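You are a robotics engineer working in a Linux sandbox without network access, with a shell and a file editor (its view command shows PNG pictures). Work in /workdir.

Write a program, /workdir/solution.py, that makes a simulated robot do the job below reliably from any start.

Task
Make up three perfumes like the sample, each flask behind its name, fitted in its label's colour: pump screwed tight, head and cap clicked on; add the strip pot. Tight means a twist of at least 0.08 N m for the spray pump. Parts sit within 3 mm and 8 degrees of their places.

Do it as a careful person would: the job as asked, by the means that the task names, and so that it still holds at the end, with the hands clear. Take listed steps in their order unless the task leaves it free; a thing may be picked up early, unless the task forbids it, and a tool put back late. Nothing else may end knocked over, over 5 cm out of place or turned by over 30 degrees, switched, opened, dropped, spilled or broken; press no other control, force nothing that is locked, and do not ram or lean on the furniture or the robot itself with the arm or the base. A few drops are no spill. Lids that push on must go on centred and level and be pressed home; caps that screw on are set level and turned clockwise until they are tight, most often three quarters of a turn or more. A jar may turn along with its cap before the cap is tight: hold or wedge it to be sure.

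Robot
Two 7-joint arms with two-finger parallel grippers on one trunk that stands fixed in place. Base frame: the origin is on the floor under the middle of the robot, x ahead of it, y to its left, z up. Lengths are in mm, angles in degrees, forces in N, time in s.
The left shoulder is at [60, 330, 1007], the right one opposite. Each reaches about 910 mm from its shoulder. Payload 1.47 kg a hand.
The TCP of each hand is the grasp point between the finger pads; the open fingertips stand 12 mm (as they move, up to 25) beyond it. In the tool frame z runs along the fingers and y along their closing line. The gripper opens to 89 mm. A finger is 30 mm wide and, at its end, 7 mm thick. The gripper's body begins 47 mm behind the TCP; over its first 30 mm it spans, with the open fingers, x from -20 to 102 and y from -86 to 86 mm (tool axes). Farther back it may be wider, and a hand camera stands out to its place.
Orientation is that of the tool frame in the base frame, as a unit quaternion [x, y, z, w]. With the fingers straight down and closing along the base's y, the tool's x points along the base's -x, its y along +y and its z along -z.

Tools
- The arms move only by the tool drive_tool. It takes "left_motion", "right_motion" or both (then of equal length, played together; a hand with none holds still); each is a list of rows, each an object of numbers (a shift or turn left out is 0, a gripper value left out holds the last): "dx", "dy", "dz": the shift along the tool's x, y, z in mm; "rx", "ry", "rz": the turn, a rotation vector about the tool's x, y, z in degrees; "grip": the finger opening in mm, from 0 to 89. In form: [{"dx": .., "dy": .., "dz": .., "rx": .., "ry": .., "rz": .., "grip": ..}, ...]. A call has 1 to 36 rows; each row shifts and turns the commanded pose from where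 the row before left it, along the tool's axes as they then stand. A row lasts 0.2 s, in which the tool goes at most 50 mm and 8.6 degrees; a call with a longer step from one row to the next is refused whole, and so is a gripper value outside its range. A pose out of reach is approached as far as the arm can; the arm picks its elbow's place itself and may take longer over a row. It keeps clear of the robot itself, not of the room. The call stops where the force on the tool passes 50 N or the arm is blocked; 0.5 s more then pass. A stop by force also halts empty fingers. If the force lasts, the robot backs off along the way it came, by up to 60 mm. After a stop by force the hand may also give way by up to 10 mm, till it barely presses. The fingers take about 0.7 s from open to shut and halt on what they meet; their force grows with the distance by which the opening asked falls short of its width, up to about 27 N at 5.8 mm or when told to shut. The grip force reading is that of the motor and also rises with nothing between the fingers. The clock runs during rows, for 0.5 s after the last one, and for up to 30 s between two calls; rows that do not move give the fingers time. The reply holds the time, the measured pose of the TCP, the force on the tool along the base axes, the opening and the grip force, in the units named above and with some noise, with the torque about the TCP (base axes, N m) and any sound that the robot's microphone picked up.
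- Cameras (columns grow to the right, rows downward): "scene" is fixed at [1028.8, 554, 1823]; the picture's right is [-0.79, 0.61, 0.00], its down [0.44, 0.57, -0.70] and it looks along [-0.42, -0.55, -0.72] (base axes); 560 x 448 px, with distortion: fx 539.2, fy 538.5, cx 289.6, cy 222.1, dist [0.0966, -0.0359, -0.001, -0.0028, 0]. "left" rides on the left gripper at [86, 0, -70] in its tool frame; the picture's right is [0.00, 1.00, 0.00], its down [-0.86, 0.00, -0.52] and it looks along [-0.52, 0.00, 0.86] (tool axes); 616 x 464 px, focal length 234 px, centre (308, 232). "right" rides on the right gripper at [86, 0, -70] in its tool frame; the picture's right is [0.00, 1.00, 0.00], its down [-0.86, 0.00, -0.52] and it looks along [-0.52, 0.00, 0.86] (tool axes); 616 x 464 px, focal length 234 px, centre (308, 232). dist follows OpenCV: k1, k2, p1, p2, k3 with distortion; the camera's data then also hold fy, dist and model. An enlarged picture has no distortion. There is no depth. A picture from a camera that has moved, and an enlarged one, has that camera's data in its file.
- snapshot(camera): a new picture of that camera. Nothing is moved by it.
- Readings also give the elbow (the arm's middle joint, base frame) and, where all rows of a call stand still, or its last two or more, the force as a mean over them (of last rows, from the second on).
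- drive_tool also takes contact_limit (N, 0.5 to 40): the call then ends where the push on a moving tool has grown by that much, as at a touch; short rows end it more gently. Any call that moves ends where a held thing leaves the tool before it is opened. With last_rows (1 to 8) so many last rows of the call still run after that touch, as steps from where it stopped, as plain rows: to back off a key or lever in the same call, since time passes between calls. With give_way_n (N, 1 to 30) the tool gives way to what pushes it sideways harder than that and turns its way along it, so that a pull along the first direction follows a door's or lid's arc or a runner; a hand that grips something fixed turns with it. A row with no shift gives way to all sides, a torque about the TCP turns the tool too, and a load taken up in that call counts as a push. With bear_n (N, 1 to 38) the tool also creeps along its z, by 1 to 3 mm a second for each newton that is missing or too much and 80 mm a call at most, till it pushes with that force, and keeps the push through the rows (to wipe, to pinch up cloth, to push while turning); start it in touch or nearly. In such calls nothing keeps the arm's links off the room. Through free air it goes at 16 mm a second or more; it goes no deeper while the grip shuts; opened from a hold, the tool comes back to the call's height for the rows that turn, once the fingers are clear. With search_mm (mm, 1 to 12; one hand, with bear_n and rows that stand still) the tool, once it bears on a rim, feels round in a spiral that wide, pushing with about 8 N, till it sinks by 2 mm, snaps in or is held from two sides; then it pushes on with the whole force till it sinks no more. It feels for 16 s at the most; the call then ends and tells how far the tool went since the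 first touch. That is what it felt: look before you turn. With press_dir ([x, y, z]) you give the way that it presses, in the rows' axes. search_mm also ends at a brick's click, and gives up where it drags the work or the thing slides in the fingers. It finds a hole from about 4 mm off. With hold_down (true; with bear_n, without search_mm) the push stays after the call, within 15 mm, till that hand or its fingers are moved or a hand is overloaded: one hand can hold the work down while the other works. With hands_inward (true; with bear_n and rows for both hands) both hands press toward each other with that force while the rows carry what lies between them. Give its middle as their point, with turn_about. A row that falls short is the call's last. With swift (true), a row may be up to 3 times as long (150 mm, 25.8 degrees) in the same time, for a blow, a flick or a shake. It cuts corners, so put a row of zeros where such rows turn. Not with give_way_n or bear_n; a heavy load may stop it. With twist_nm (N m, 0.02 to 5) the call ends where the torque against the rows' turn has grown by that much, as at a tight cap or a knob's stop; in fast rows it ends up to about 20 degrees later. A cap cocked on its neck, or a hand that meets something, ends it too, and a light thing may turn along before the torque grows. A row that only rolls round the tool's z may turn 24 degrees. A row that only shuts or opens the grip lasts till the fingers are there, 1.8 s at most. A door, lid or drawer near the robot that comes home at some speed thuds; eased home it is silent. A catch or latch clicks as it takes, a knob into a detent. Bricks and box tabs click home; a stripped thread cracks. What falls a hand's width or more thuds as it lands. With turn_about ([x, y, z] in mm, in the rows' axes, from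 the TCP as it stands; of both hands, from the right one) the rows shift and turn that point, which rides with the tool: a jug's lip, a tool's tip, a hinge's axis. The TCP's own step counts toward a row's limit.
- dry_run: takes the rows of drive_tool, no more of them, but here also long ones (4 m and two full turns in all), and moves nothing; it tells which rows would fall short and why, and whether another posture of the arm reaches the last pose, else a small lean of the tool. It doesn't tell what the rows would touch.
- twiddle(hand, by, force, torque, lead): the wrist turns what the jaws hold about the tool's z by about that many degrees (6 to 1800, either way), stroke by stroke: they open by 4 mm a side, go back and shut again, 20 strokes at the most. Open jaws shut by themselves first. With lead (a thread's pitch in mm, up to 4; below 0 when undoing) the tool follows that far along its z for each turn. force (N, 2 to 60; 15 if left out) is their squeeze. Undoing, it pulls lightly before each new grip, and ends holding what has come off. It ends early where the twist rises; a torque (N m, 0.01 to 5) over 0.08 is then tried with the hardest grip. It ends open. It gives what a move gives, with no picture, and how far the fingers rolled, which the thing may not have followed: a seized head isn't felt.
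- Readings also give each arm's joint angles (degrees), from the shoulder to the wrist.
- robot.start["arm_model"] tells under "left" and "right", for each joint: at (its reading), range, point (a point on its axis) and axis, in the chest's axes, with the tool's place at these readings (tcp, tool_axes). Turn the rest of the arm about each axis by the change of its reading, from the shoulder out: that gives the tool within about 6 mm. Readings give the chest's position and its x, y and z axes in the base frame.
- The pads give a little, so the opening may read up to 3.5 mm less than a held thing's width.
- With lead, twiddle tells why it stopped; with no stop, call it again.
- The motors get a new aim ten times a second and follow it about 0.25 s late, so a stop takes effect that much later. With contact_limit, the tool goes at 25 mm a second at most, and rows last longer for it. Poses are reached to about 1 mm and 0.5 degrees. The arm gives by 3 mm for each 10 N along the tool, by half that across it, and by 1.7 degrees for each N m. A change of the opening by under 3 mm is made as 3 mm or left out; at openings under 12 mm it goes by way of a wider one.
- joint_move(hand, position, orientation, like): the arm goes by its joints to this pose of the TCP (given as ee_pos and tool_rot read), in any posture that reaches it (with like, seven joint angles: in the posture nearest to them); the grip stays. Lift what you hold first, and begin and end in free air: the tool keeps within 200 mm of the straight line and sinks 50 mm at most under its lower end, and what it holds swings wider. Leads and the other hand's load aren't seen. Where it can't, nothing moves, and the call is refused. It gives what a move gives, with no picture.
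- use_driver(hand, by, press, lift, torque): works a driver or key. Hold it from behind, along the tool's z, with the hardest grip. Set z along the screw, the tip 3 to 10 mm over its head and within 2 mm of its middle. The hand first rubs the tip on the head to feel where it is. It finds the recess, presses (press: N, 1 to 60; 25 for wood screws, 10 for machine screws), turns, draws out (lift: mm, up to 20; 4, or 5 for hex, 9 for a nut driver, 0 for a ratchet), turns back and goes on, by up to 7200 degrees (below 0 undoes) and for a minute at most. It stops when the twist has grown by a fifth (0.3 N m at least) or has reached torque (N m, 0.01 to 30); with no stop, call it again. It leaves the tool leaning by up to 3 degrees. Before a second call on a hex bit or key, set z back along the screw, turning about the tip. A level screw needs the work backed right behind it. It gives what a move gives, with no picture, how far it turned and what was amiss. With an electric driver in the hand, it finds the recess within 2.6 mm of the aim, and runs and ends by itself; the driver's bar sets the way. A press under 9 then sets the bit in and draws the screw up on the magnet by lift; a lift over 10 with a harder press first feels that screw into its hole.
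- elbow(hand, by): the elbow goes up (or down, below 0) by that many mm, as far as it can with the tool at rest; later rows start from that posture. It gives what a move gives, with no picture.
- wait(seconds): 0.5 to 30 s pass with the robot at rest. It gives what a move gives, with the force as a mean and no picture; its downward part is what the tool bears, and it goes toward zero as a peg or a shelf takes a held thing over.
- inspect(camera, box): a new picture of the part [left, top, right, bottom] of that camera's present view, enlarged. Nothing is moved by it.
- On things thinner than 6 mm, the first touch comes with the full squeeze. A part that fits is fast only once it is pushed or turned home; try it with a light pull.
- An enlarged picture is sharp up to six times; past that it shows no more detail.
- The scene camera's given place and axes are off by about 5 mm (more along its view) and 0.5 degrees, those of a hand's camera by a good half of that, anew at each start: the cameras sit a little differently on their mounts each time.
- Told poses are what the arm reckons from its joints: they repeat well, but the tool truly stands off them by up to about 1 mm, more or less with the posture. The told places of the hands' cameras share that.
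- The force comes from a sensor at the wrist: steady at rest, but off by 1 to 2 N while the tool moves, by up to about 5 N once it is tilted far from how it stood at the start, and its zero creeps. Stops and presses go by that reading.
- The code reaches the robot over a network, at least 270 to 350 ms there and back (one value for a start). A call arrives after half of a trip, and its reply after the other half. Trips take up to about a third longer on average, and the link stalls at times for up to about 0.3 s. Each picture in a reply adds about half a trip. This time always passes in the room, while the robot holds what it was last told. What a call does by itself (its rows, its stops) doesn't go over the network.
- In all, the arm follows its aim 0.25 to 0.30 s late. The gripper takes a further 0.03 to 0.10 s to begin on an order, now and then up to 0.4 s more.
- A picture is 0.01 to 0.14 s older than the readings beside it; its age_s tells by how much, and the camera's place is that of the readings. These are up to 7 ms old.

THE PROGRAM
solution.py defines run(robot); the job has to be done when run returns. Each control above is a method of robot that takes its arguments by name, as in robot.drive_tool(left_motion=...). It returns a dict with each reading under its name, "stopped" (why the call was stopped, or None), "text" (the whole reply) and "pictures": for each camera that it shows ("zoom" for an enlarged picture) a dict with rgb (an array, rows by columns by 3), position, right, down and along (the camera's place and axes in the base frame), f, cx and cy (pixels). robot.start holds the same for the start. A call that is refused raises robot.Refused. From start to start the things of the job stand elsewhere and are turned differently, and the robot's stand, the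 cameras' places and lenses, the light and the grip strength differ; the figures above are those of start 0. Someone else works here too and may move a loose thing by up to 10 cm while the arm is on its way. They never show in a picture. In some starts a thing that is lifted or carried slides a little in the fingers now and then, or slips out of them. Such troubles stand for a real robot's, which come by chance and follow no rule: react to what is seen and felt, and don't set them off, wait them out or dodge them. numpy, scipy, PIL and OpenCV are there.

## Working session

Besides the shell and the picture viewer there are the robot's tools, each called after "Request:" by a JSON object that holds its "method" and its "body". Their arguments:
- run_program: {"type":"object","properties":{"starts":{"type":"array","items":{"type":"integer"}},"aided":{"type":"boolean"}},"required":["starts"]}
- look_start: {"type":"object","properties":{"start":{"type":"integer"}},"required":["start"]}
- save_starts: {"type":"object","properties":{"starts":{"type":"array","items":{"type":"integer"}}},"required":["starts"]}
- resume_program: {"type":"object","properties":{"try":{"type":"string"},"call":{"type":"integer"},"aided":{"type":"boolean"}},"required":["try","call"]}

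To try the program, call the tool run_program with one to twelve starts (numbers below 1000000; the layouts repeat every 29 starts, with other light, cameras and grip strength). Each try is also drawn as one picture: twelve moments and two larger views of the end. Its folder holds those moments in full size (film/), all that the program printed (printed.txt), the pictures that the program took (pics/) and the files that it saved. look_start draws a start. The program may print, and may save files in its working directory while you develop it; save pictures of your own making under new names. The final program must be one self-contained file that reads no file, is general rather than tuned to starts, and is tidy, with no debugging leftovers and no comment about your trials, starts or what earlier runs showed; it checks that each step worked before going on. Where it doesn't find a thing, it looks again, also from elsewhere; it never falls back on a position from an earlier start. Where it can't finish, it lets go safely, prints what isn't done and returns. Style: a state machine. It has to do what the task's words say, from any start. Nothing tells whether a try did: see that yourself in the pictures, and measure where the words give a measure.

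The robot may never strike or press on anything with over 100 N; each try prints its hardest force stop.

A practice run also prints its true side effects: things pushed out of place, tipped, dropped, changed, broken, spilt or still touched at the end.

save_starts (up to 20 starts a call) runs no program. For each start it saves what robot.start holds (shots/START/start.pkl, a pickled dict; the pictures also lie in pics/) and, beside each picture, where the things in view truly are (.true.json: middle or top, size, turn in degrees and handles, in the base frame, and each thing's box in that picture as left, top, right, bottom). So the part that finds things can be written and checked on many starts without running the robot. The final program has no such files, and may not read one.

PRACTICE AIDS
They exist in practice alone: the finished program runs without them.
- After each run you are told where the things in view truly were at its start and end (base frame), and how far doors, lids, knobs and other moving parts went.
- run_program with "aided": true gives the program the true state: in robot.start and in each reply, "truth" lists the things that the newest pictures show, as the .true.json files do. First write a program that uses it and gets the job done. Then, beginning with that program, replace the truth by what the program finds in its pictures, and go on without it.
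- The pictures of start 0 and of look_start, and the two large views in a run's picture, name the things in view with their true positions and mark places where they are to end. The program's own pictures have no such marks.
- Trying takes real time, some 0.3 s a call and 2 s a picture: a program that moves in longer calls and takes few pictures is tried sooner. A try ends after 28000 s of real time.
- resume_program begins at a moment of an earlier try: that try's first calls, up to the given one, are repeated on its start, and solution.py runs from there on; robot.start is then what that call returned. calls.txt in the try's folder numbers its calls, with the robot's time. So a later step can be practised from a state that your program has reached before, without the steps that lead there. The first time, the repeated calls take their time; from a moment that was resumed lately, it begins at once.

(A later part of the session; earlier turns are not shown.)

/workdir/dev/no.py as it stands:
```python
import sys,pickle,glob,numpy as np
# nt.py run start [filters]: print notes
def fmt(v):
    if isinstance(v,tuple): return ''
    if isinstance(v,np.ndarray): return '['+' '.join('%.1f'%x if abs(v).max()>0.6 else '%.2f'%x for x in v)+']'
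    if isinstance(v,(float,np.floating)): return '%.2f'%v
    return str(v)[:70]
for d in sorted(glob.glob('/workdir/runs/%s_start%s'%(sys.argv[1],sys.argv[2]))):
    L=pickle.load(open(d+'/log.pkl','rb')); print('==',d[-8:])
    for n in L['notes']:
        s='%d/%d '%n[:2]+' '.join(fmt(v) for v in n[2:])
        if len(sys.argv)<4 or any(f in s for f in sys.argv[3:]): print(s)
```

```bash
cd /workdir/dev
python no.py 021 12 "red head" "black cap" "black head" "gold cap" TROUBLE | grep -v "offers\|stroke\| scan" | awk '!/set .* [2-9] |set .* 1[0-3] /' | cut -c1-130 | head -70
```

```text
== _start12
263/39 TROUBLE CARRY the right hand was stopped: injected
384/54 look black head 0.99 [0.17 -0.04 -0.01] 
384/54 ends black head 0.03 0.30
387/54 plan black head 0 r3.9 9/68>9/-32 w13
388/55 there black head 0.98 [-0.30 0.26 -0.01] 1.00 
390/56 there black head 0.83 [-0.16 -0.13 -0.01] 1.00 
391/56 grip black head 13.60 13.80
396/56 set black head 0 [1.1 -0.2 -0.1]
403/56 pressed black head True -5.49
408/57 look red head 1.00 [0.24 -0.04 -0.01] 
408/57 ends red head 0.02 0.30
411/57 plan red head 0 r3.1 0/-63>0/-41 w13
412/58 there red head 1.00 [0.11 0.00 -0.02] 1.00 
414/59 there red head 0.83 [-0.04 0.05 -0.03] 1.00 
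415/59 grip red head 13.30 13.80
417/59 TROUBLE CARRY the right hand was stopped: stopped in row 8 (right hand): the held th
456/70 look red head 0.82 [-0.13 0.47 -0.35] 
456/70 ends red head 0.25 0.51
459/70 plan red head 0 r15.4 0/80>0/-12 w12 REST
460/71 there red head 0.00 [4.9 -1.7 0.0] 0.00 
462/72 there red head 0.00 [-4.5 -4.5 0.0] 0.00 
463/72 grip red head 13.60 12.00
467/72 set red head 0 [0.3 -0.3 -1.0]
478/75 look red head 0.84 [-0.35 0.31 -0.31] 
478/75 ends red head 0.12 0.46
481/75 plan red head 0 r7.9 80/98>9/-96 w13
482/76 there red head 0.94 [-0.9 -1.7 -0.0] 1.00 
484/77 there red head 0.88 [0.8 -1.2 -0.0] 1.00 
485/77 grip red head 13.30 13.80
489/77 set red head 0 [-0.8 0.1 0.8]
496/77 pressed red head False 0.88
499/77 set red head 1 [-0.26 0.33 0.58]
505/77 pressed red head False 0.68
514/77 pressed red head False 0.68
523/77 pressed red head False 0.58
532/77 pressed red head False 0.58
541/77 pressed red head False 1.28
550/77 pressed red head False 0.48
559/77 pressed red head False -0.32
568/77 pressed red head False 0.58
577/77 pressed red head False -0.12
586/77 pressed red head False 0.48
595/77 pressed red head False 0.38
604/77 pressed red head False -0.42
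613/77 pressed red head False 0.38
614/77 TROUBLE SET the red head does not go to its place
655/88 look red head 1.00 [-0.40 0.01 -0.01] 
655/88 ends red head 0.02 0.30
658/88 plan red head 0 r3.1 0/-25>0/-41 w13
659/89 there red head 0.98 [0.53 0.15 -0.02] 1.00 
661/90 there red head 0.95 [0.23 0.00 -0.02] 1.00 
662/90 grip red head 13.60 13.80
666/90 set red head 0 [0.6 -1.1 0.6]
672/90 pressed red head False 0.63
675/90 set red head 1 [-0.0 0.4 -1.0]
682/90 pressed red head True -6.17
696/92 TROUBLE LOOK the left hand fell short of its goal
733/101 look black cap 1.00 [0.13 0.01 0.04] 
733/101 ends black cap 0.02 0.30
736/101 plan black cap 0 l1.4 10/-61>9/-19 w28
737/102 there black cap 0.99 [-0.01 0.10 -0.00] 1.00 
739/103 there black cap 0.98 [0.03 0.15 0.04] 0.99 
740/103 grip black cap 28.70 28.80
743/103 TROUBLE CARRY the left hand was stopped: injected
841/120 look gold cap 0.86 [0.3 0.9 0.2] 
841/120 ends gold cap 0.72 0.60
844/120 plan gold cap 0 l16.0 24/-5>0/-76 w36 REST
845/121 there gold cap 0.98 [0.0 -1.2 -0.0] 1.00 
846/121 TROUBLE PICK the hand met something beside the gold cap
```

```bash
cd /workdir/dev; python no.py 021 3 "pink glass" "blue glass" TROUBLE | grep -v "offers\|stroke\| scan" | awk '!/set .* [2-9] |set .* 1[0-2] /' | cut -c1-130 | head -30;  python no.py 021 22 "pink glass" TROUBLE | grep -v "offers\|stroke" | cut -c1-130 | head -24; python no.py 021 5 "black pump" | grep -v "offers\|stroke" | cut -c1-130 | head -12
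```

```text
== 1_start3
83/23 look blue glass flask 0.98 [0.21 0.25 -0.01] 
86/23 plan blue glass flask 0 l0.3 10/-52>9/29 w38
87/24 there blue glass flask 0.90 [0.20 0.41 -0.03] 1.00 
89/25 there blue glass flask 0.89 [-0.15 0.30 0.04] 0.86 
90/25 grip blue glass flask 38.10 38.00
93/25 TROUBLE CARRY the left hand was stopped: injected
130/34 look pink glass flask 1.00 [-0.28 -0.15 0.03] 
133/34 plan pink glass flask 0 l1.8 19/-75>20/-63 w26
134/35 there pink glass flask 0.99 [-0.06 0.10 0.02] 1.00 
136/36 there pink glass flask 0.97 [-0.17 -0.17 0.06] 1.00 
137/36 grip pink glass flask 26.00 26.00
141/36 set pink glass flask 0 [-0.7 -0.9 41.1]
144/36 set pink glass flask 1 [-0.2 -0.5 40.9]
180/36 set pink glass flask 13 [0.2 -0.3 40.7]
181/36 TROUBLE SET the pink glass flask does not go to its place
216/45 look blue glass flask 1.00 [-0.59 -0.16 -0.03] 
216/45 ends blue glass flask 0.02 1.00
219/45 plan blue glass flask 0 r3.6 40/-105>50/75 w26
220/46 there blue glass flask 0.95 [0.26 -0.25 0.03] 1.00 
222/47 there blue glass flask 0.97 [0.04 0.47 0.30] 1.00 
223/47 grip blue glass flask 26.00 26.00
227/47 set blue glass flask 0 [1.0 0.6 11.9]
230/47 set blue glass flask 1 [-0.2 0.1 3.2]
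233/48 check blue glass flask 0.99 [-0.8 0.2 -0.3]
238/49 look pink glass flask 1.00 [0.19 0.05 0.04] 
241/49 plan pink glass flask 0 l0.3 9/-34>9/34 w38
242/50 there pink glass flask 0.94 [-0.48 -0.50 0.07] 1.00 
244/51 there pink glass flask 0.94 [0.32 0.25 0.08] 0.86 
245/51 grip pink glass flask 38.10 38.00
== _start22
103/27 look pink glass flask 1.00 [-0.41 -0.14 0.04] 
109/27 plan pink glass flask 0 r0.8 20/-37>20/76 w26
110/28 there pink glass flask 0.99 [0.53 -0.30 0.07] 1.00 
112/29 there pink glass flask 0.98 [0.7 0.1 0.1] 0.96 
113/29 grip pink glass flask 26.00 26.00
116/29 TROUBLE CARRY the right hand was stopped: injected
201/54 look pink glass flask 0.46 [-5.3 -0.3 0.0] 
286/79 look pink glass flask 0.46 [-3.7 -0.1 0.0] 
286/79 ends pink glass flask 0.40 1.00
289/79 plan pink glass flask 0 l22.6 49/28>50/77 w38 REST
290/80 there pink glass flask 0.45 [0.40 -0.57 -0.00] 1.00 
291/80 TROUBLE PICK the hand met something beside the pink glass flask
418/94 TROUBLE CARRY the right hand was stopped: injected
557/111 TROUBLE CARRY the right hand was stopped: injected
764/171 TROUBLE PICK the black head is not between the fingers
== 1_start5
244/46 look black pump 0.96 [-0.01 -0.05 0.00] 
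247/46 plan black pump 0 r3.4 0/9>0/-33 w21
248/47 there black pump 0.81 [0.25 0.38 0.01] 1.00 
250/48 there black pump 0.66 [-0.23 0.01 0.01] 1.00 
251/48 grip black pump 21.50 21.40
398/76 look black pump 0.00 [-1.4 -6.6 -0.0] 
455/93 look black pump 0.27 [-1.4 -4.9 -0.0] 
597/126 scan [('gold cap', ([764.0, 254.0, 774.0], np.False_)), ('black pump', ([85
```

```bash
cd /workdir; ls; ls dev runs; wc -l dev/p*.py; cat dev/final.sh dev/build.sh
```

```text
__pycache__
dev
lg.py
lg2.py
mont.py
pics
runs
shots
solution.py
start0
tr.py
tr2.py
v
dev:
a1.py
a2.py
a3.py
a4.py
build.sh
cal.pkl
cl.py
clr.py
dbg.py
drop.py
e1.py
e2.py
e3.py
e4.py
e5.py
e6.py
e7.py
e8.py
e9.py
final.sh
ih.py
lib0.py
lv.py
mc.py
no.py
off.py
p0_base.py
p1_arm.py
p2_view.py
p3_stand.py
p4_things.py
p5_site.py
p6_plan.py
p7_job.py
pr.py
sol_v2_dbg.txt
st.py
sta.py
t1.py
t10.py
t11.py
t12.py
t13.py
t14.py
t2.py
t3.py
t4.py
t5.py
t6.py
t7.py
t8.py
t9.py
v3
vis0.py

runs:
002_start1
004_start0
005_start6
006_start6
007_start6
008_start6
009_start10
010_start6
011_start6
012_start6
013_start6
014_start1
014_start4
015_start30
015_start35
015_start37
015_start39
015_start41
015_start45
015_start48
015_start49
015_start50
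015_start52
015_start54
015_start55
016_start1
016_start2
016_start3
016_start6
017_start11
017_start12
017_start19
017_start20
017_start22
017_start4
017_start5
017_start7
017_start8
017_start9
018_start10
018_start13
018_start16
018_start20
018_start23
018_start27
018_start4
018_start9
019_start0
019_start1
019_start14
019_start15
019_start17
019_start18
019_start20
019_start21
019_start24
019_start25
019_start26
019_start28
020_start116
020_start117
020_start130
020_start131
020_start133
020_start134
020_start136
020_start137
020_start140
020_start141
020_start142
020_start144
021_start12
021_start13
021_start19
021_start2
021_start22
021_start3
021_start5
021_start55
021_start7
021_start8
  104 dev/p0_base.py
  243 dev/p1_arm.py
  133 dev/p2_view.py
  155 dev/p3_stand.py
  185 dev/p4_things.py
  116 dev/p5_site.py
  267 dev/p6_plan.py
  580 dev/p7_job.py
   13 dev/pr.py
 1796 total
#!/bin/sh
# the tidy build: modules without the logging lines
cd /workdir/dev && cat p[0-9]*.py | grep -v '^ *note(' > ../solution.py
#!/bin/bash
cd /workdir/dev; cat p[0-9]*.py "$@" > ../solution.py; python3 -m py_compile ../solution.py
```

```bash
cd /workdir/dev; cat p7_job.py
```

```text
# ---------------------------------------------------------------- the job

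COLOURS = ("gold", "black", "red")
GLASSES = ("yellow glass", "blue glass", "pink glass")
# The height of a part's middle over the stand: when it is set on, and when it is home.
HEIGHTS = {"flask": (12, 12), "pump": (51.3, 45.3), "head": (67.5, 62), "cap": (69, 57), "pot": (11, 11)}
THREAD_PITCH, TIGHT_TWIST = 2.0, 0.15
TOUCH, PRESS_IN_GRIP, PRESS_FROM_TOP = 4.0, 13.0, 38.0
OVER_ALL = 868.0
MAX_TRIES, MAX_SCANS = 12, 60


class State(Enum):
    SURVEY = auto()
    SCAN = auto()
    CHOOSE = auto()
    LOOK = auto()
    PLAN = auto()
    PICK = auto()
    CARRY = auto()
    SET = auto()
    RELEASE = auto()
    SCREW = auto()
    PUSH = auto()
    CHECK = auto()
    RECOVER = auto()
    INSPECT = auto()
    FINISH = auto()
    END = auto()


@dataclass(eq=False)
class Step:
    """Bringing one part home. It is set on at entry, ends at seat, and builds on the step before."""
    part: Part
    entry: Pose
    seat: Pose
    before: "Step" = None
    tries: int = 0
    turned: float = 0.0
    fast: bool = False
    done: bool = False

    @property
    def rank(self):
        return list(HEIGHTS).index(self.part.kind)

    @property
    def travel(self):
        return self.entry.p[2] - self.seat.p[2]

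    @property
    def clicks(self):
        return self.part.kind in ("head", "cap")

    @property
    def below(self):
        """The steps that this one builds on, from the flask up."""
        return self.before.below + [self.before] if self.before else []

    @property
    def ready(self):
        return not self.done and self.tries < MAX_TRIES and all(step.done for step in self.below)

    @property
    def placed(self):
        """Whether the part is at its place, home or not."""
        if self.part.pose is None:
            return False
        off = self.part.pose.p - self.seat.p
        return np.hypot(*off[:2]) < 4 and -3 < off[2] < self.travel + 3 and self.part.pose.R[2, 2] > 0.98

    def finishing(self):
        """The state that follows when the part is at its place."""
        if self.fast or self.part.kind in ("flask", "pot"):
            return State.CHECK
        return State.PUSH if self.clicks else State.SCREW


def read_colours(views, things):
    """Gives each of three things, as lists of faces (points, normal), another of the three colours."""
    shares = np.zeros((3, 3))
    for row, faces in zip(shares, things):
        for view, (points, normal) in itertools.product(views, faces):
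            facing = max(unit(view.camera.p - points.mean(0)) @ normal - 0.15, 0)
            row += [facing * view.lookup(view.paints[colour], view.project(points)).mean() for colour in COLOURS]
        row /= row.sum() + 1e-6
    note("colours", shares.ravel())
    order = max(itertools.permutations(range(3)), key=lambda order: shares[range(3), order].sum())
    return [COLOURS[k] for k in order]


def label_faces(flask):
    points = np.array([(13, y, z) for y in range(-12, 13, 3) for z in range(-12, 13, 3)], float)
    return [(flask.pose(points * (side, 1, 1)), side * flask.pose.R[:, 0]) for side in (1, -1) if flask.pose]


def plate_faces(stand, pocket):
    return [(stand(rectangle(vec(PLATE_X, pocket[1], 0), vec(*PLATE_SIZE) - 4)[0]), Z)]


def raised(pose, level):
    return pose.shifted(Z * max(level - pose.p[2], 0))


class Hands:
    """Both arms at the site. One works at a time, while the other is out of the way."""

    def __init__(self, robot):
        self.robot, self.readings = robot, dict(robot.start)
        self.arms = [Arm(robot, name, self.readings) for name in SHOULDERS]
        self.site = self.arm = self.part = self.held = None
        self.scans = 0

    # -- moving about

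    def load(self):
        """The corners of the held part in the tool frame."""
        return np.zeros((0, 3)) if self.held is None else self.held(self.part.shape.corners)

    def hover(self, pose, opening):
        """The pose above this one at which the hand and its load are clear of everything."""
        return raised(pose, Room(self.site).level([pose], opening, self.load()))

    def way(self, room, start, goal, openings, load):
        """The corners of a way up, over everything and down to the goal."""
        path = [start] + self.arm.between(start, goal, 12)
        level = max(room.level(path, opening, load) for opening in openings)
        return [raised(start, level), raised(goal, level), goal]

    def reach(self, goal, opening=None):
        """Takes the hand to the goal, if need be by way of a pose nearer the shoulder; tells if it can."""
        arm, ways = self.arm, [[goal]]
        if self.site:
            middle = (arm.aim.p + goal.p) / 2
            inward = unit((arm.shoulder - middle) * (1, 1, 0))
            easy = Pose(vec(*(middle + 90 * inward)[:2], max(middle[2], 960)), tool_axes(heading(-inward), 0))
            room, openings = Room(self.site), {arm.opening, arm.opening if opening is None else opening}
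            direct, there, onward = (self.way(room, a, b, openings, self.load())
                                     for a, b in ((arm.aim, goal), (arm.aim, easy), (easy, goal)))
            ways = [direct, there + onward]
        for corners in ways:
            corners = [b for a, b in zip([arm.aim] + corners, corners)
                       if not np.allclose(a.p, b.p) or a.turn_to(b) > 0.01]
            if not corners or arm.can_follow(corners):
                arm.go(*corners or [goal], opening=opening)
                return True
        return False

    def lift(self):
        """Raises the working hand straight up, clear of everything."""
        self.arm.go(self.hover(self.arm.aim, self.arm.opening), step=15)

    def park(self):
        rest = Pose(vec(340, 470 * self.arm.side, 1080), tool_axes(0, 0))
        if not (np.linalg.norm(self.arm.aim.p - rest.p) < 20 or self.reach(rest) or self.arm.swing_to(rest)):
            raise Trouble(f"the {self.arm.name} hand does not get out of the way")

    def use(self, arm):
        """Makes this the working arm, in a posture that leaves its joints room."""
        if self.arm not in (None, arm):
            self.park()
        self.arm = arm
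        if arm.wound and self.held is None:
            self.park()
            arm.swing_to(Pose(vec(620, 280 * arm.side, 1010), tool_axes(0, 0)))

    def travel(self, arm, goal, opening=None):
        self.use(arm)
        return self.reach(goal, opening)

    def approach(self, arm, poses, opening):
        """Brings the hand above the first of these poses, if it can then go through them all."""
        self.use(arm)
        over = self.hover(poses[0], opening)
        return arm.can_follow([over, *poses]) and self.reach(over, opening)

    # -- looking

    def close_up(self, part, pose):
        """A picture of the part at that pose, without what other parts hide of it."""
        view = self.arm.look_at(pose.p, np.linalg.norm(part.shape.corners, axis=1).max() + 14)
        nearer = [other for other in self.site.parts
                  if other is not part and other.pose and view.scale(other.pose.p) > view.scale(pose.p)]
        view.hide_behind(self.site.tops, [corners for other in nearer for corners in other.bodies])
        return view

    def face(self, point, sight, without=None):
        """Brings a camera to where it sees the point from about that direction; tells if it can."""
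        room = Room(self.site, without)
        for arm in sorted(self.arms, key=lambda arm: np.linalg.norm(arm.shoulder - point) - 60 * (arm is self.arm)):
            if any(self.travel(arm, pose) for pose in plan_look(room, arm, point, sight)[:4]):
                return True
        return False

    def stand_views(self, arm, stand):
        """Views of the stand from five sides."""
        point, views = stand.p + Y * 25 * arm.side, []
        for turn in (0, -45, 45, -85 * arm.side, 85 * arm.side):
            options = []
            for share, lean, above in itertools.product((1, 0.7), (20, 31, 40), (12, 22)):
                yaw = heading(point - arm.shoulder) + turn * share
                poses = (viewpoint(point, distance, yaw, lean, above) for distance in range(190, 300, 5))
                pose = next(pose for pose in poses if pose(hand_points(30)[0])[:, 2].min() > OVER_ALL)
                options.append((arm.strain(pose.p, pose.R) - 10 * share + pose.p[2] / 100, pose))
            if any(self.travel(arm, pose, 30.0) for pose in best_first(options)[:3]):
                views.append(arm.picture((308, 175), 1.33))
        return views

    def survey_views(self, arm, stand):
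        """Views of this arm's half of the board, from other places each time."""
        views, shift = [], (self.scans > 1) * 45 * (rot(Z * 137.5 * self.scans) @ X)
        for x, y in ((-37, 130), (-37, 300), (-127, 230), (60, 215)):
            point = vec(*stand.p[:2], BOARD_Z) + (x, y * arm.side, 0) + shift
            if self.travel(arm, viewpoint(point, 300, 0, 31), OPEN):
                views.append(arm.picture((308, 145 + 50 * (x > 0)), 1.6))
        return views


class Job(Hands):
    """The state machine. Each state is a method that returns the next state."""

    def __init__(self, robot):
        super().__init__(robot)
        self.steps, self.views = [], []
        self.step = self.move = None
        self.inspections = 0

    def run(self):
        state, stuck = State.SURVEY, 0
        while state is not State.END:
            try:
                state, stuck = getattr(self, state.name.lower())(), 0
            except (Trouble, self.robot.Refused) as trouble:
                print(f"{state.name.lower()}: {trouble}")
                stuck += 1
                state = State.RECOVER if stuck < 4 else State.FINISH

    # -- finding things

    def survey(self):
        """Finds the stand, the board and the parts, and calibrates the hands' cameras on the stand."""
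        self.site, self.scans = None, self.scans + 1
        self.use(self.arms[1])
        stand = self.find_stand(self.arms[0])
        stands, views = [], []
        for arm in self.arms:
            close, wide = self.stand_views(arm, stand), self.survey_views(arm, stand)
            if len(close) < 2 or len(wide) < 2:
                raise Trouble(f"the {arm.name} camera does not get to the stand")
            arm.mount, seen, agreement = calibrate(close + wide, stand)
            note("calibrated", len(close), len(wide), agreement)
            if agreement < 0.35:
                raise Trouble("the pictures of the stand do not agree")
            arm.white = white_of(close + wide, seen)
            for view in wide:
                view.white = arm.white
                view.hide_behind([])
            stands.append(seen)
            views += wide
        stand = upright(np.mean([s.p for s in stands], 0), np.mean([heading(s.R[:, 0]) for s in stands]))
        for arm, seen in zip(self.arms, stands):
            arm.bias = seen.p - stand.p
        self.site = Site(stand, find_board(views, stand))
        self.site.note_clutter(views)
        self.list_steps(views)
        return State.CHOOSE

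    def find_stand(self, arm):
        for x, y in ((580, 100), (580, -50), (580, 250), (700, 100), (460, 100)):
            if self.travel(arm, viewpoint(vec(x, y, STAND_Z), 330, 0, 31)):
                stand = spot_stand(arm.picture((308, 232), 1.0))
                if stand:
                    return stand
        raise Trouble("the stand was not found")

    def list_steps(self, views):
        """Finds the parts, and matches flasks, name plates and fittings by their colour."""
        site = self.site
        flasks = [Part("flask", glass, f"{glass} flask") for glass in GLASSES]
        fittings = [Part(kind, colour, f"{colour} {kind}") for kind in ("pump", "head", "cap") for colour in COLOURS]
        pot = Part("pot", "pink", "strip pot")
        site.parts = [*flasks, *fittings, pot, Part("sample", "green glass", "sample")]
        site.search(site.parts, views)
        if sum(flask.pose is None for flask in flasks) > 1:
            raise Trouble("the flasks were not found")
        pockets = dict(zip(read_colours(views, [plate_faces(site.stand, pocket) for pocket in POCKETS]), POCKETS))
        stacks = [(pockets[colour], [flask] + [part for part in fittings if part.paint == colour])
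                  for flask, colour in zip(flasks, read_colours(views, [label_faces(flask) for flask in flasks]))]
        for pocket, parts in stacks + [(POT_POCKET, [pot])]:
            step = None
            for part in parts:
                step = Step(part, *(site.stand @ upright(pocket + Z * z) for z in HEIGHTS[part.kind]), before=step)
                self.steps.append(step)

    def scan(self):
        """Looks anew for all parts that are not at their places."""
        self.scans += 1
        views = []
        for arm in sorted(self.arms, key=lambda arm: arm is not self.arm):
            views += self.survey_views(arm, self.site.stand)
        self.site.search([step.part for step in self.steps if not step.placed], views)
        note("scan", [(s.part.name, s.part.pose and (s.part.pose.p.round().tolist(), s.part.standing)) for s in self.steps if not s.placed])
        return State.CHOOSE

    def choose(self):
        """Takes up the next step: flasks, pumps, heads, caps, and then the pot."""
        ready = [step for step in self.steps if step.ready]
        if not ready:
            return State.INSPECT
        self.step = min(ready, key=lambda step: (step.rank, step.tries))
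        self.step.tries += 1
        self.part = self.step.part
        return State.LOOK if self.part.pose else State.SCAN

    def look(self):
        """Takes a close look at the part: where exactly it is, and which way round."""
        part = self.part
        if not self.face(part.pose.p, Z, part):
            part.pose, part.decoys = None, part.decoys + [part.pose.p]
            raise Trouble(f"no camera gets to the {part.name}")
        self.views = [self.close_up(part, part.pose)]
        if part.kind in ("head", "cap") and not part.standing:
            for axis in (part.pose.R[:, 2], -part.pose.R[:, 2]):
                if self.face(part.pose.p + axis * part.shape.half[2], unit(axis + Z), part):
                    self.views.append(self.close_up(part, part.pose))
        score, pose = self.site.settle(part, self.views, part.pose)
        note("look", part, score, pose.p - part.pose.p, pose)
        if score < (0.55 if self.step.tries < 5 else 0.4):
            print(f"look: the {part.name} is not where it was seen")
            part.pose, part.decoys = None, part.decoys + [part.pose.p]
            return State.SCAN
        part.pose = part.right_way_round(self.views, pose)
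        return self.step.finishing() if part is self.step.part and self.step.placed else State.PLAN

    # -- moving a part

    def plan(self):
        """Chooses the arm and the grasp; where there is none, this part or one in its way is moved aside."""
        part, step = self.part, self.step
        room, plans = Room(self.site, part), []
        if part is step.part:
            plans += plan_moves(room, self.arms, part, step.seat if step.clicks else step.entry)[:12]
        if part is not step.part or step.tries > 2:
            plans += plan_aside(room, self.arms, part, step.part.pose.p)[:8]
        for plan in plans:
            self.use(plan.arm)
            pick, put = plan.start @ plan.grasp, plan.goal @ plan.grasp
            onward = self.way(room, pick, put, [plan.width], plan.grasp.inverse()(part.shape.corners))
            if self.approach(plan.arm, [pick, *onward], plan.opening):
                self.move = plan
                part.misses += [pick.R, put.R]
                note("plan", part, plans.index(plan), plan)
                return State.PICK
        print(f"plan: there is no way to take the {part.name} now")
        loose = [other.part for other in self.steps if other is not step and other.part.pose and not other.placed]
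        near = best_first([(gap if gap < 90 else np.inf, other) for other in loose
                           for gap in [np.linalg.norm(other.pose.p - step.part.pose.p)]])
        if part is step.part and step.tries > 1 and near:
            self.part = near[(step.tries - 2) % len(near)]
            return State.LOOK
        return State.CHOOSE

    def still_there(self, pose):
        """Checks in a new picture, unless it is hidden there, that the part has not moved."""
        part, view = self.part, self.close_up(self.part, pose)
        score, seen = self.site.settle(part, [view], pose)
        note("there", part, score, seen.p - pose.p, part.in_sight(view, pose), pose)
        if part.in_sight(view, pose) > 0.7 and (score < 0.3 or np.linalg.norm(seen.p - pose.p) > 6):
            raise Trouble(f"the {part.name} is not where it was seen")
        return view

    def pick(self):
        """Goes down around the part, looking before and after, and takes hold of it."""
        arm, part, plan = self.arm, self.part, self.move
        yaw_play = 0.001 if part.shape.round and part.standing else 5
        views = self.views + [self.still_there(plan.start)]
        start = part.fitted(views, plan.start, vec(3, 3, 0.2, 0.2, 0.2, yaw_play), (1.5, 1))
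        if arm.feel(start @ plan.grasp, TOUCH + 1, step=4.5):
            raise Trouble(f"the hand met something beside the {part.name}")
        self.still_there(start)
        width = arm.grip(0)
        note("grip", part, width, plan.width)
        if not -4 < width - plan.width < 2:
            raise Trouble(f"the {part.name} is not between the fingers")
        held, planned = arm.pose.inverse() @ start, plan.grasp.inverse()
        pitch = rotvec(held.R @ planned.R.T)[1]
        self.held = Pose(vec(held.p[0], planned.p[1], held.p[2]), rot(Y * pitch) @ planned.R)
        part.pose, part.decoys, part.hints = None, [], []
        return State.CARRY

    def holding(self):
        return self.held is not None and -5 < self.arm.opening - self.move.width < 3

    def goal(self):
        """The hand's pose at which the held part is set down or set on."""
        goal = self.move.goal
        if self.move.final:
            goal = Pose(self.step.entry.p + self.arm.bias, goal.R)
        return goal @ self.held.inverse()

    def carry(self):
        if not self.reach(self.hover(self.goal(), self.arm.opening)):
            raise Trouble(f"there is no way for the {self.part.name}")
        return State.SET

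    def set(self):
        """Lowers the part till it touches; where it does not go in, tries again a little aside."""
        arm, part = self.arm, self.part
        if self.move.final:
            part.hints = [self.step.entry, self.step.seat]
        for attempt in range(14):
            goal = self.goal().shifted(rot(Z * 137.5 * attempt) @ X * 0.9 * math.sqrt(attempt))
            arm.go(self.hover(goal, arm.opening))
            touched = arm.feel(goal.shifted(-20 * Z), TOUCH)
            if not self.holding():
                raise Trouble(f"the {part.name} has left the fingers")
            note("set", part, attempt, arm.pose.p - goal.p)
            if not touched:
                break
            if arm.pose.p[2] - goal.p[2] < 8 and (not self.move.final or self.engages(goal.p[2], attempt)):
                return State.RELEASE
            self.lift()
        for flask in self.step.below[:1]:
            flask.done = False
        raise Trouble(f"the {part.name} does not go to its place")

    def engages(self, level, attempt):
        """Presses a fitting on that has touched; tells if it is on far enough to let go of it."""
        arm, step = self.arm, self.step
        if step.clicks:
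            step.fast = arm.press(PRESS_IN_GRIP, level - step.travel - 1.5)
            note("pressed", self.part, step.fast, arm.pose.p[2] - level)
            return step.fast or level - arm.pose.p[2] > 0.35 * step.travel
        if self.part.kind == "pump" and arm.pose.p[2] - level > 2:
            arm.press(TOUCH + 2, level + 1)
            note("nudged", self.part, arm.pose.p[2] - level)
            return arm.pose.p[2] - level < 2.5 or attempt > 4
        return True

    def release(self):
        """Lets go of the part and lifts the hand clear."""
        self.part.pose, self.part.misses, self.held = self.move.goal, [], None
        self.step.turned = 0.0
        self.arm.grip(self.move.opening)
        self.lift()
        return self.step.finishing() if self.move.final else State.CHOOSE

    # -- making a part fast

    def screw(self):
        """Turns the pump clockwise, stroke by stroke, till two strokes in a row meet the twist."""
        part, step = self.part, self.step
        width = 2 * part.shape.half[0]
        opening, part.pose = width + 2 * FINGER_PLAY, step.seat

        def hand(turn, turned):
            height = max(step.travel - turned * THREAD_PITCH / 360, 0)
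            return upright(step.seat.p + arm.bias + Z * height, -turn) @ first.shifted(-step.seat.p)

        for arm, first, sweep in plan_stroke(Room(self.site, part), self.arms, part)[:40:4]:
            if self.approach(arm, [hand(0, 0), hand(sweep / 2, math.inf), hand(sweep, math.inf)], opening):
                break
        else:
            raise Trouble(f"no hand can turn the {part.name}")
        turns, tight = np.linspace(0, sweep, math.ceil(sweep / 8) + 1), 0
        stopped = arm.feel(hand(0, step.turned), TOUCH + 1, step=4.5)
        while tight < 2:
            if stopped or abs(arm.grip(0) - width) > 3:
                part.pose = None
                raise Trouble(f"the {part.name} is not between the fingers")
            stopped = arm.follow([hand(t, step.turned + t) for t in turns[1:]], twist_nm=TIGHT_TWIST)
            turn = (heading(first.R[:, 1]) - heading(arm.pose.R[:, 1]) + 20) % 360 - 20
            step.turned += turn
            note("stroke", part, turn, step.turned, stopped, arm.read("moment"), arm.read("contact_force"))
            tight = tight + 1 if stopped and "torque" in stopped and (not tight or turn < 40) else 0
            arm.grip(opening)
            if step.turned > 2000 * step.tries:
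                raise Trouble(f"the {part.name} does not get tight")
            back = [hand(t, step.turned) for t in turns[::-1] if t < max(turn, 0) + 4]
            stopped = tight < 2 and arm.follow(back)
        step.fast = step.turned * THREAD_PITCH / 360 > step.travel / 2
        self.lift()
        if not step.fast:
            raise Trouble(f"the {part.name} jams before it is down")
        return State.CHECK

    def push(self):
        """Presses the head or the cap home from above, with shut fingers."""
        part, step = self.part, self.step
        for arm, pose in plan_push(Room(self.site, part), self.arms, step.seat(Z * part.shape.half[2]))[:40:4]:
            home = pose.shifted(arm.bias)
            if self.approach(arm, [home.shifted(6 * Z), home], 0.0):
                break
        else:
            raise Trouble(f"no hand can press on the {part.name}")
        arm.grip(0)
        if not arm.feel(home.shifted(-3.5 * Z), TOUCH):
            part.pose = None
            raise Trouble(f"the {part.name} is not on its flask")
        clicked = arm.press(PRESS_FROM_TOP, home.p[2] - 4)
        note("pushed", part, clicked, arm.pose.p - home.p)
        step.fast = clicked or abs(arm.pose.p[2] - home.p[2]) < 2
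        self.lift()
        if not step.fast:
            raise Trouble(f"the {part.name} did not click")
        return State.CHECK

    # -- checking

    def is_home(self, step):
        """Looks whether a part is at its seat."""
        part, seat = step.part, step.seat.shifted(self.arm.bias)
        view = self.close_up(part, seat)
        seen = part.fitted([view], seat, vec(2, 2, 1, 1, 1, 2), (2.5, 1.5, 1))
        score = part.likeness([view], seen)[0]
        note("check", part, score, seen.p - seat.p)
        return score > 0.3 and np.linalg.norm(seen.p - seat.p) < 4

    def confirm(self, step):
        """Books the step as done if its part is at home: a pump or a head as felt, the others as seen."""
        step.done = (step.part.kind in ("pump", "head") or self.is_home(step)
                     or self.face(step.seat.p, Z, step.part) and self.is_home(step))
        step.part.pose = step.seat if step.done else None
        step.fast &= step.done
        if not step.done:
            print(f"check: the {step.part.name} is not at its place")
        return step.done

    def check(self):
        return State.CHOOSE if self.confirm(self.step) else State.SCAN

    def inspect(self):
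        """Looks once more at the top part of each perfume and at the pot."""
        self.inspections += 1
        tops = [step for step in self.steps if step.done and step.part.kind in ("cap", "pot")]
        if self.inspections > 3 or not self.face(self.site.stand(50 * Z), Z):
            return State.FINISH
        return State.FINISH if all([self.confirm(step) for step in tops]) else State.SCAN

    # -- ending

    def let_go(self):
        """Puts down what the working hand holds and lifts it clear."""
        arm = self.arm
        arm.aim = arm.pose
        if self.holding():
            self.lift()
            for goal in plan_rest(Room(self.site), arm, self.part, self.held, self.move.width)[:8]:
                if self.reach(self.hover(goal, arm.opening)):
                    break
            arm.feel(arm.aim.shifted(Z * (TABLE_Z - arm.aim.p[2])), TOUCH)
            self.part.pose = arm.pose @ self.held
        self.held = None
        if arm.read("grip_force") > 5:
            arm.grip(min(arm.opening + 2 * FINGER_PLAY, OPEN))
        arm.go(raised(self.hover(arm.aim, arm.opening), min(arm.aim.p[2] + 30, 900)), step=15)

    def recover(self):
        if not self.steps:
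            return State.SURVEY if self.scans < 4 else State.FINISH
        self.let_go()
        return State.SCAN if self.scans < MAX_SCANS else State.FINISH

    def finish(self):
        """Takes the hands away and tells what is not done."""
        try:
            if self.steps:
                self.let_go()
            self.park()
        except (Trouble, self.robot.Refused) as trouble:
            print(f"finish: {trouble}")
        undone = [step.part.name for step in self.steps if not step.done] if self.steps else ["the whole job"]
        print("not done: " + ", ".join(undone) if undone else "done: three perfumes and the strip pot are on the stand")
        return State.END


def run(robot):
    Job(robot).run()
```

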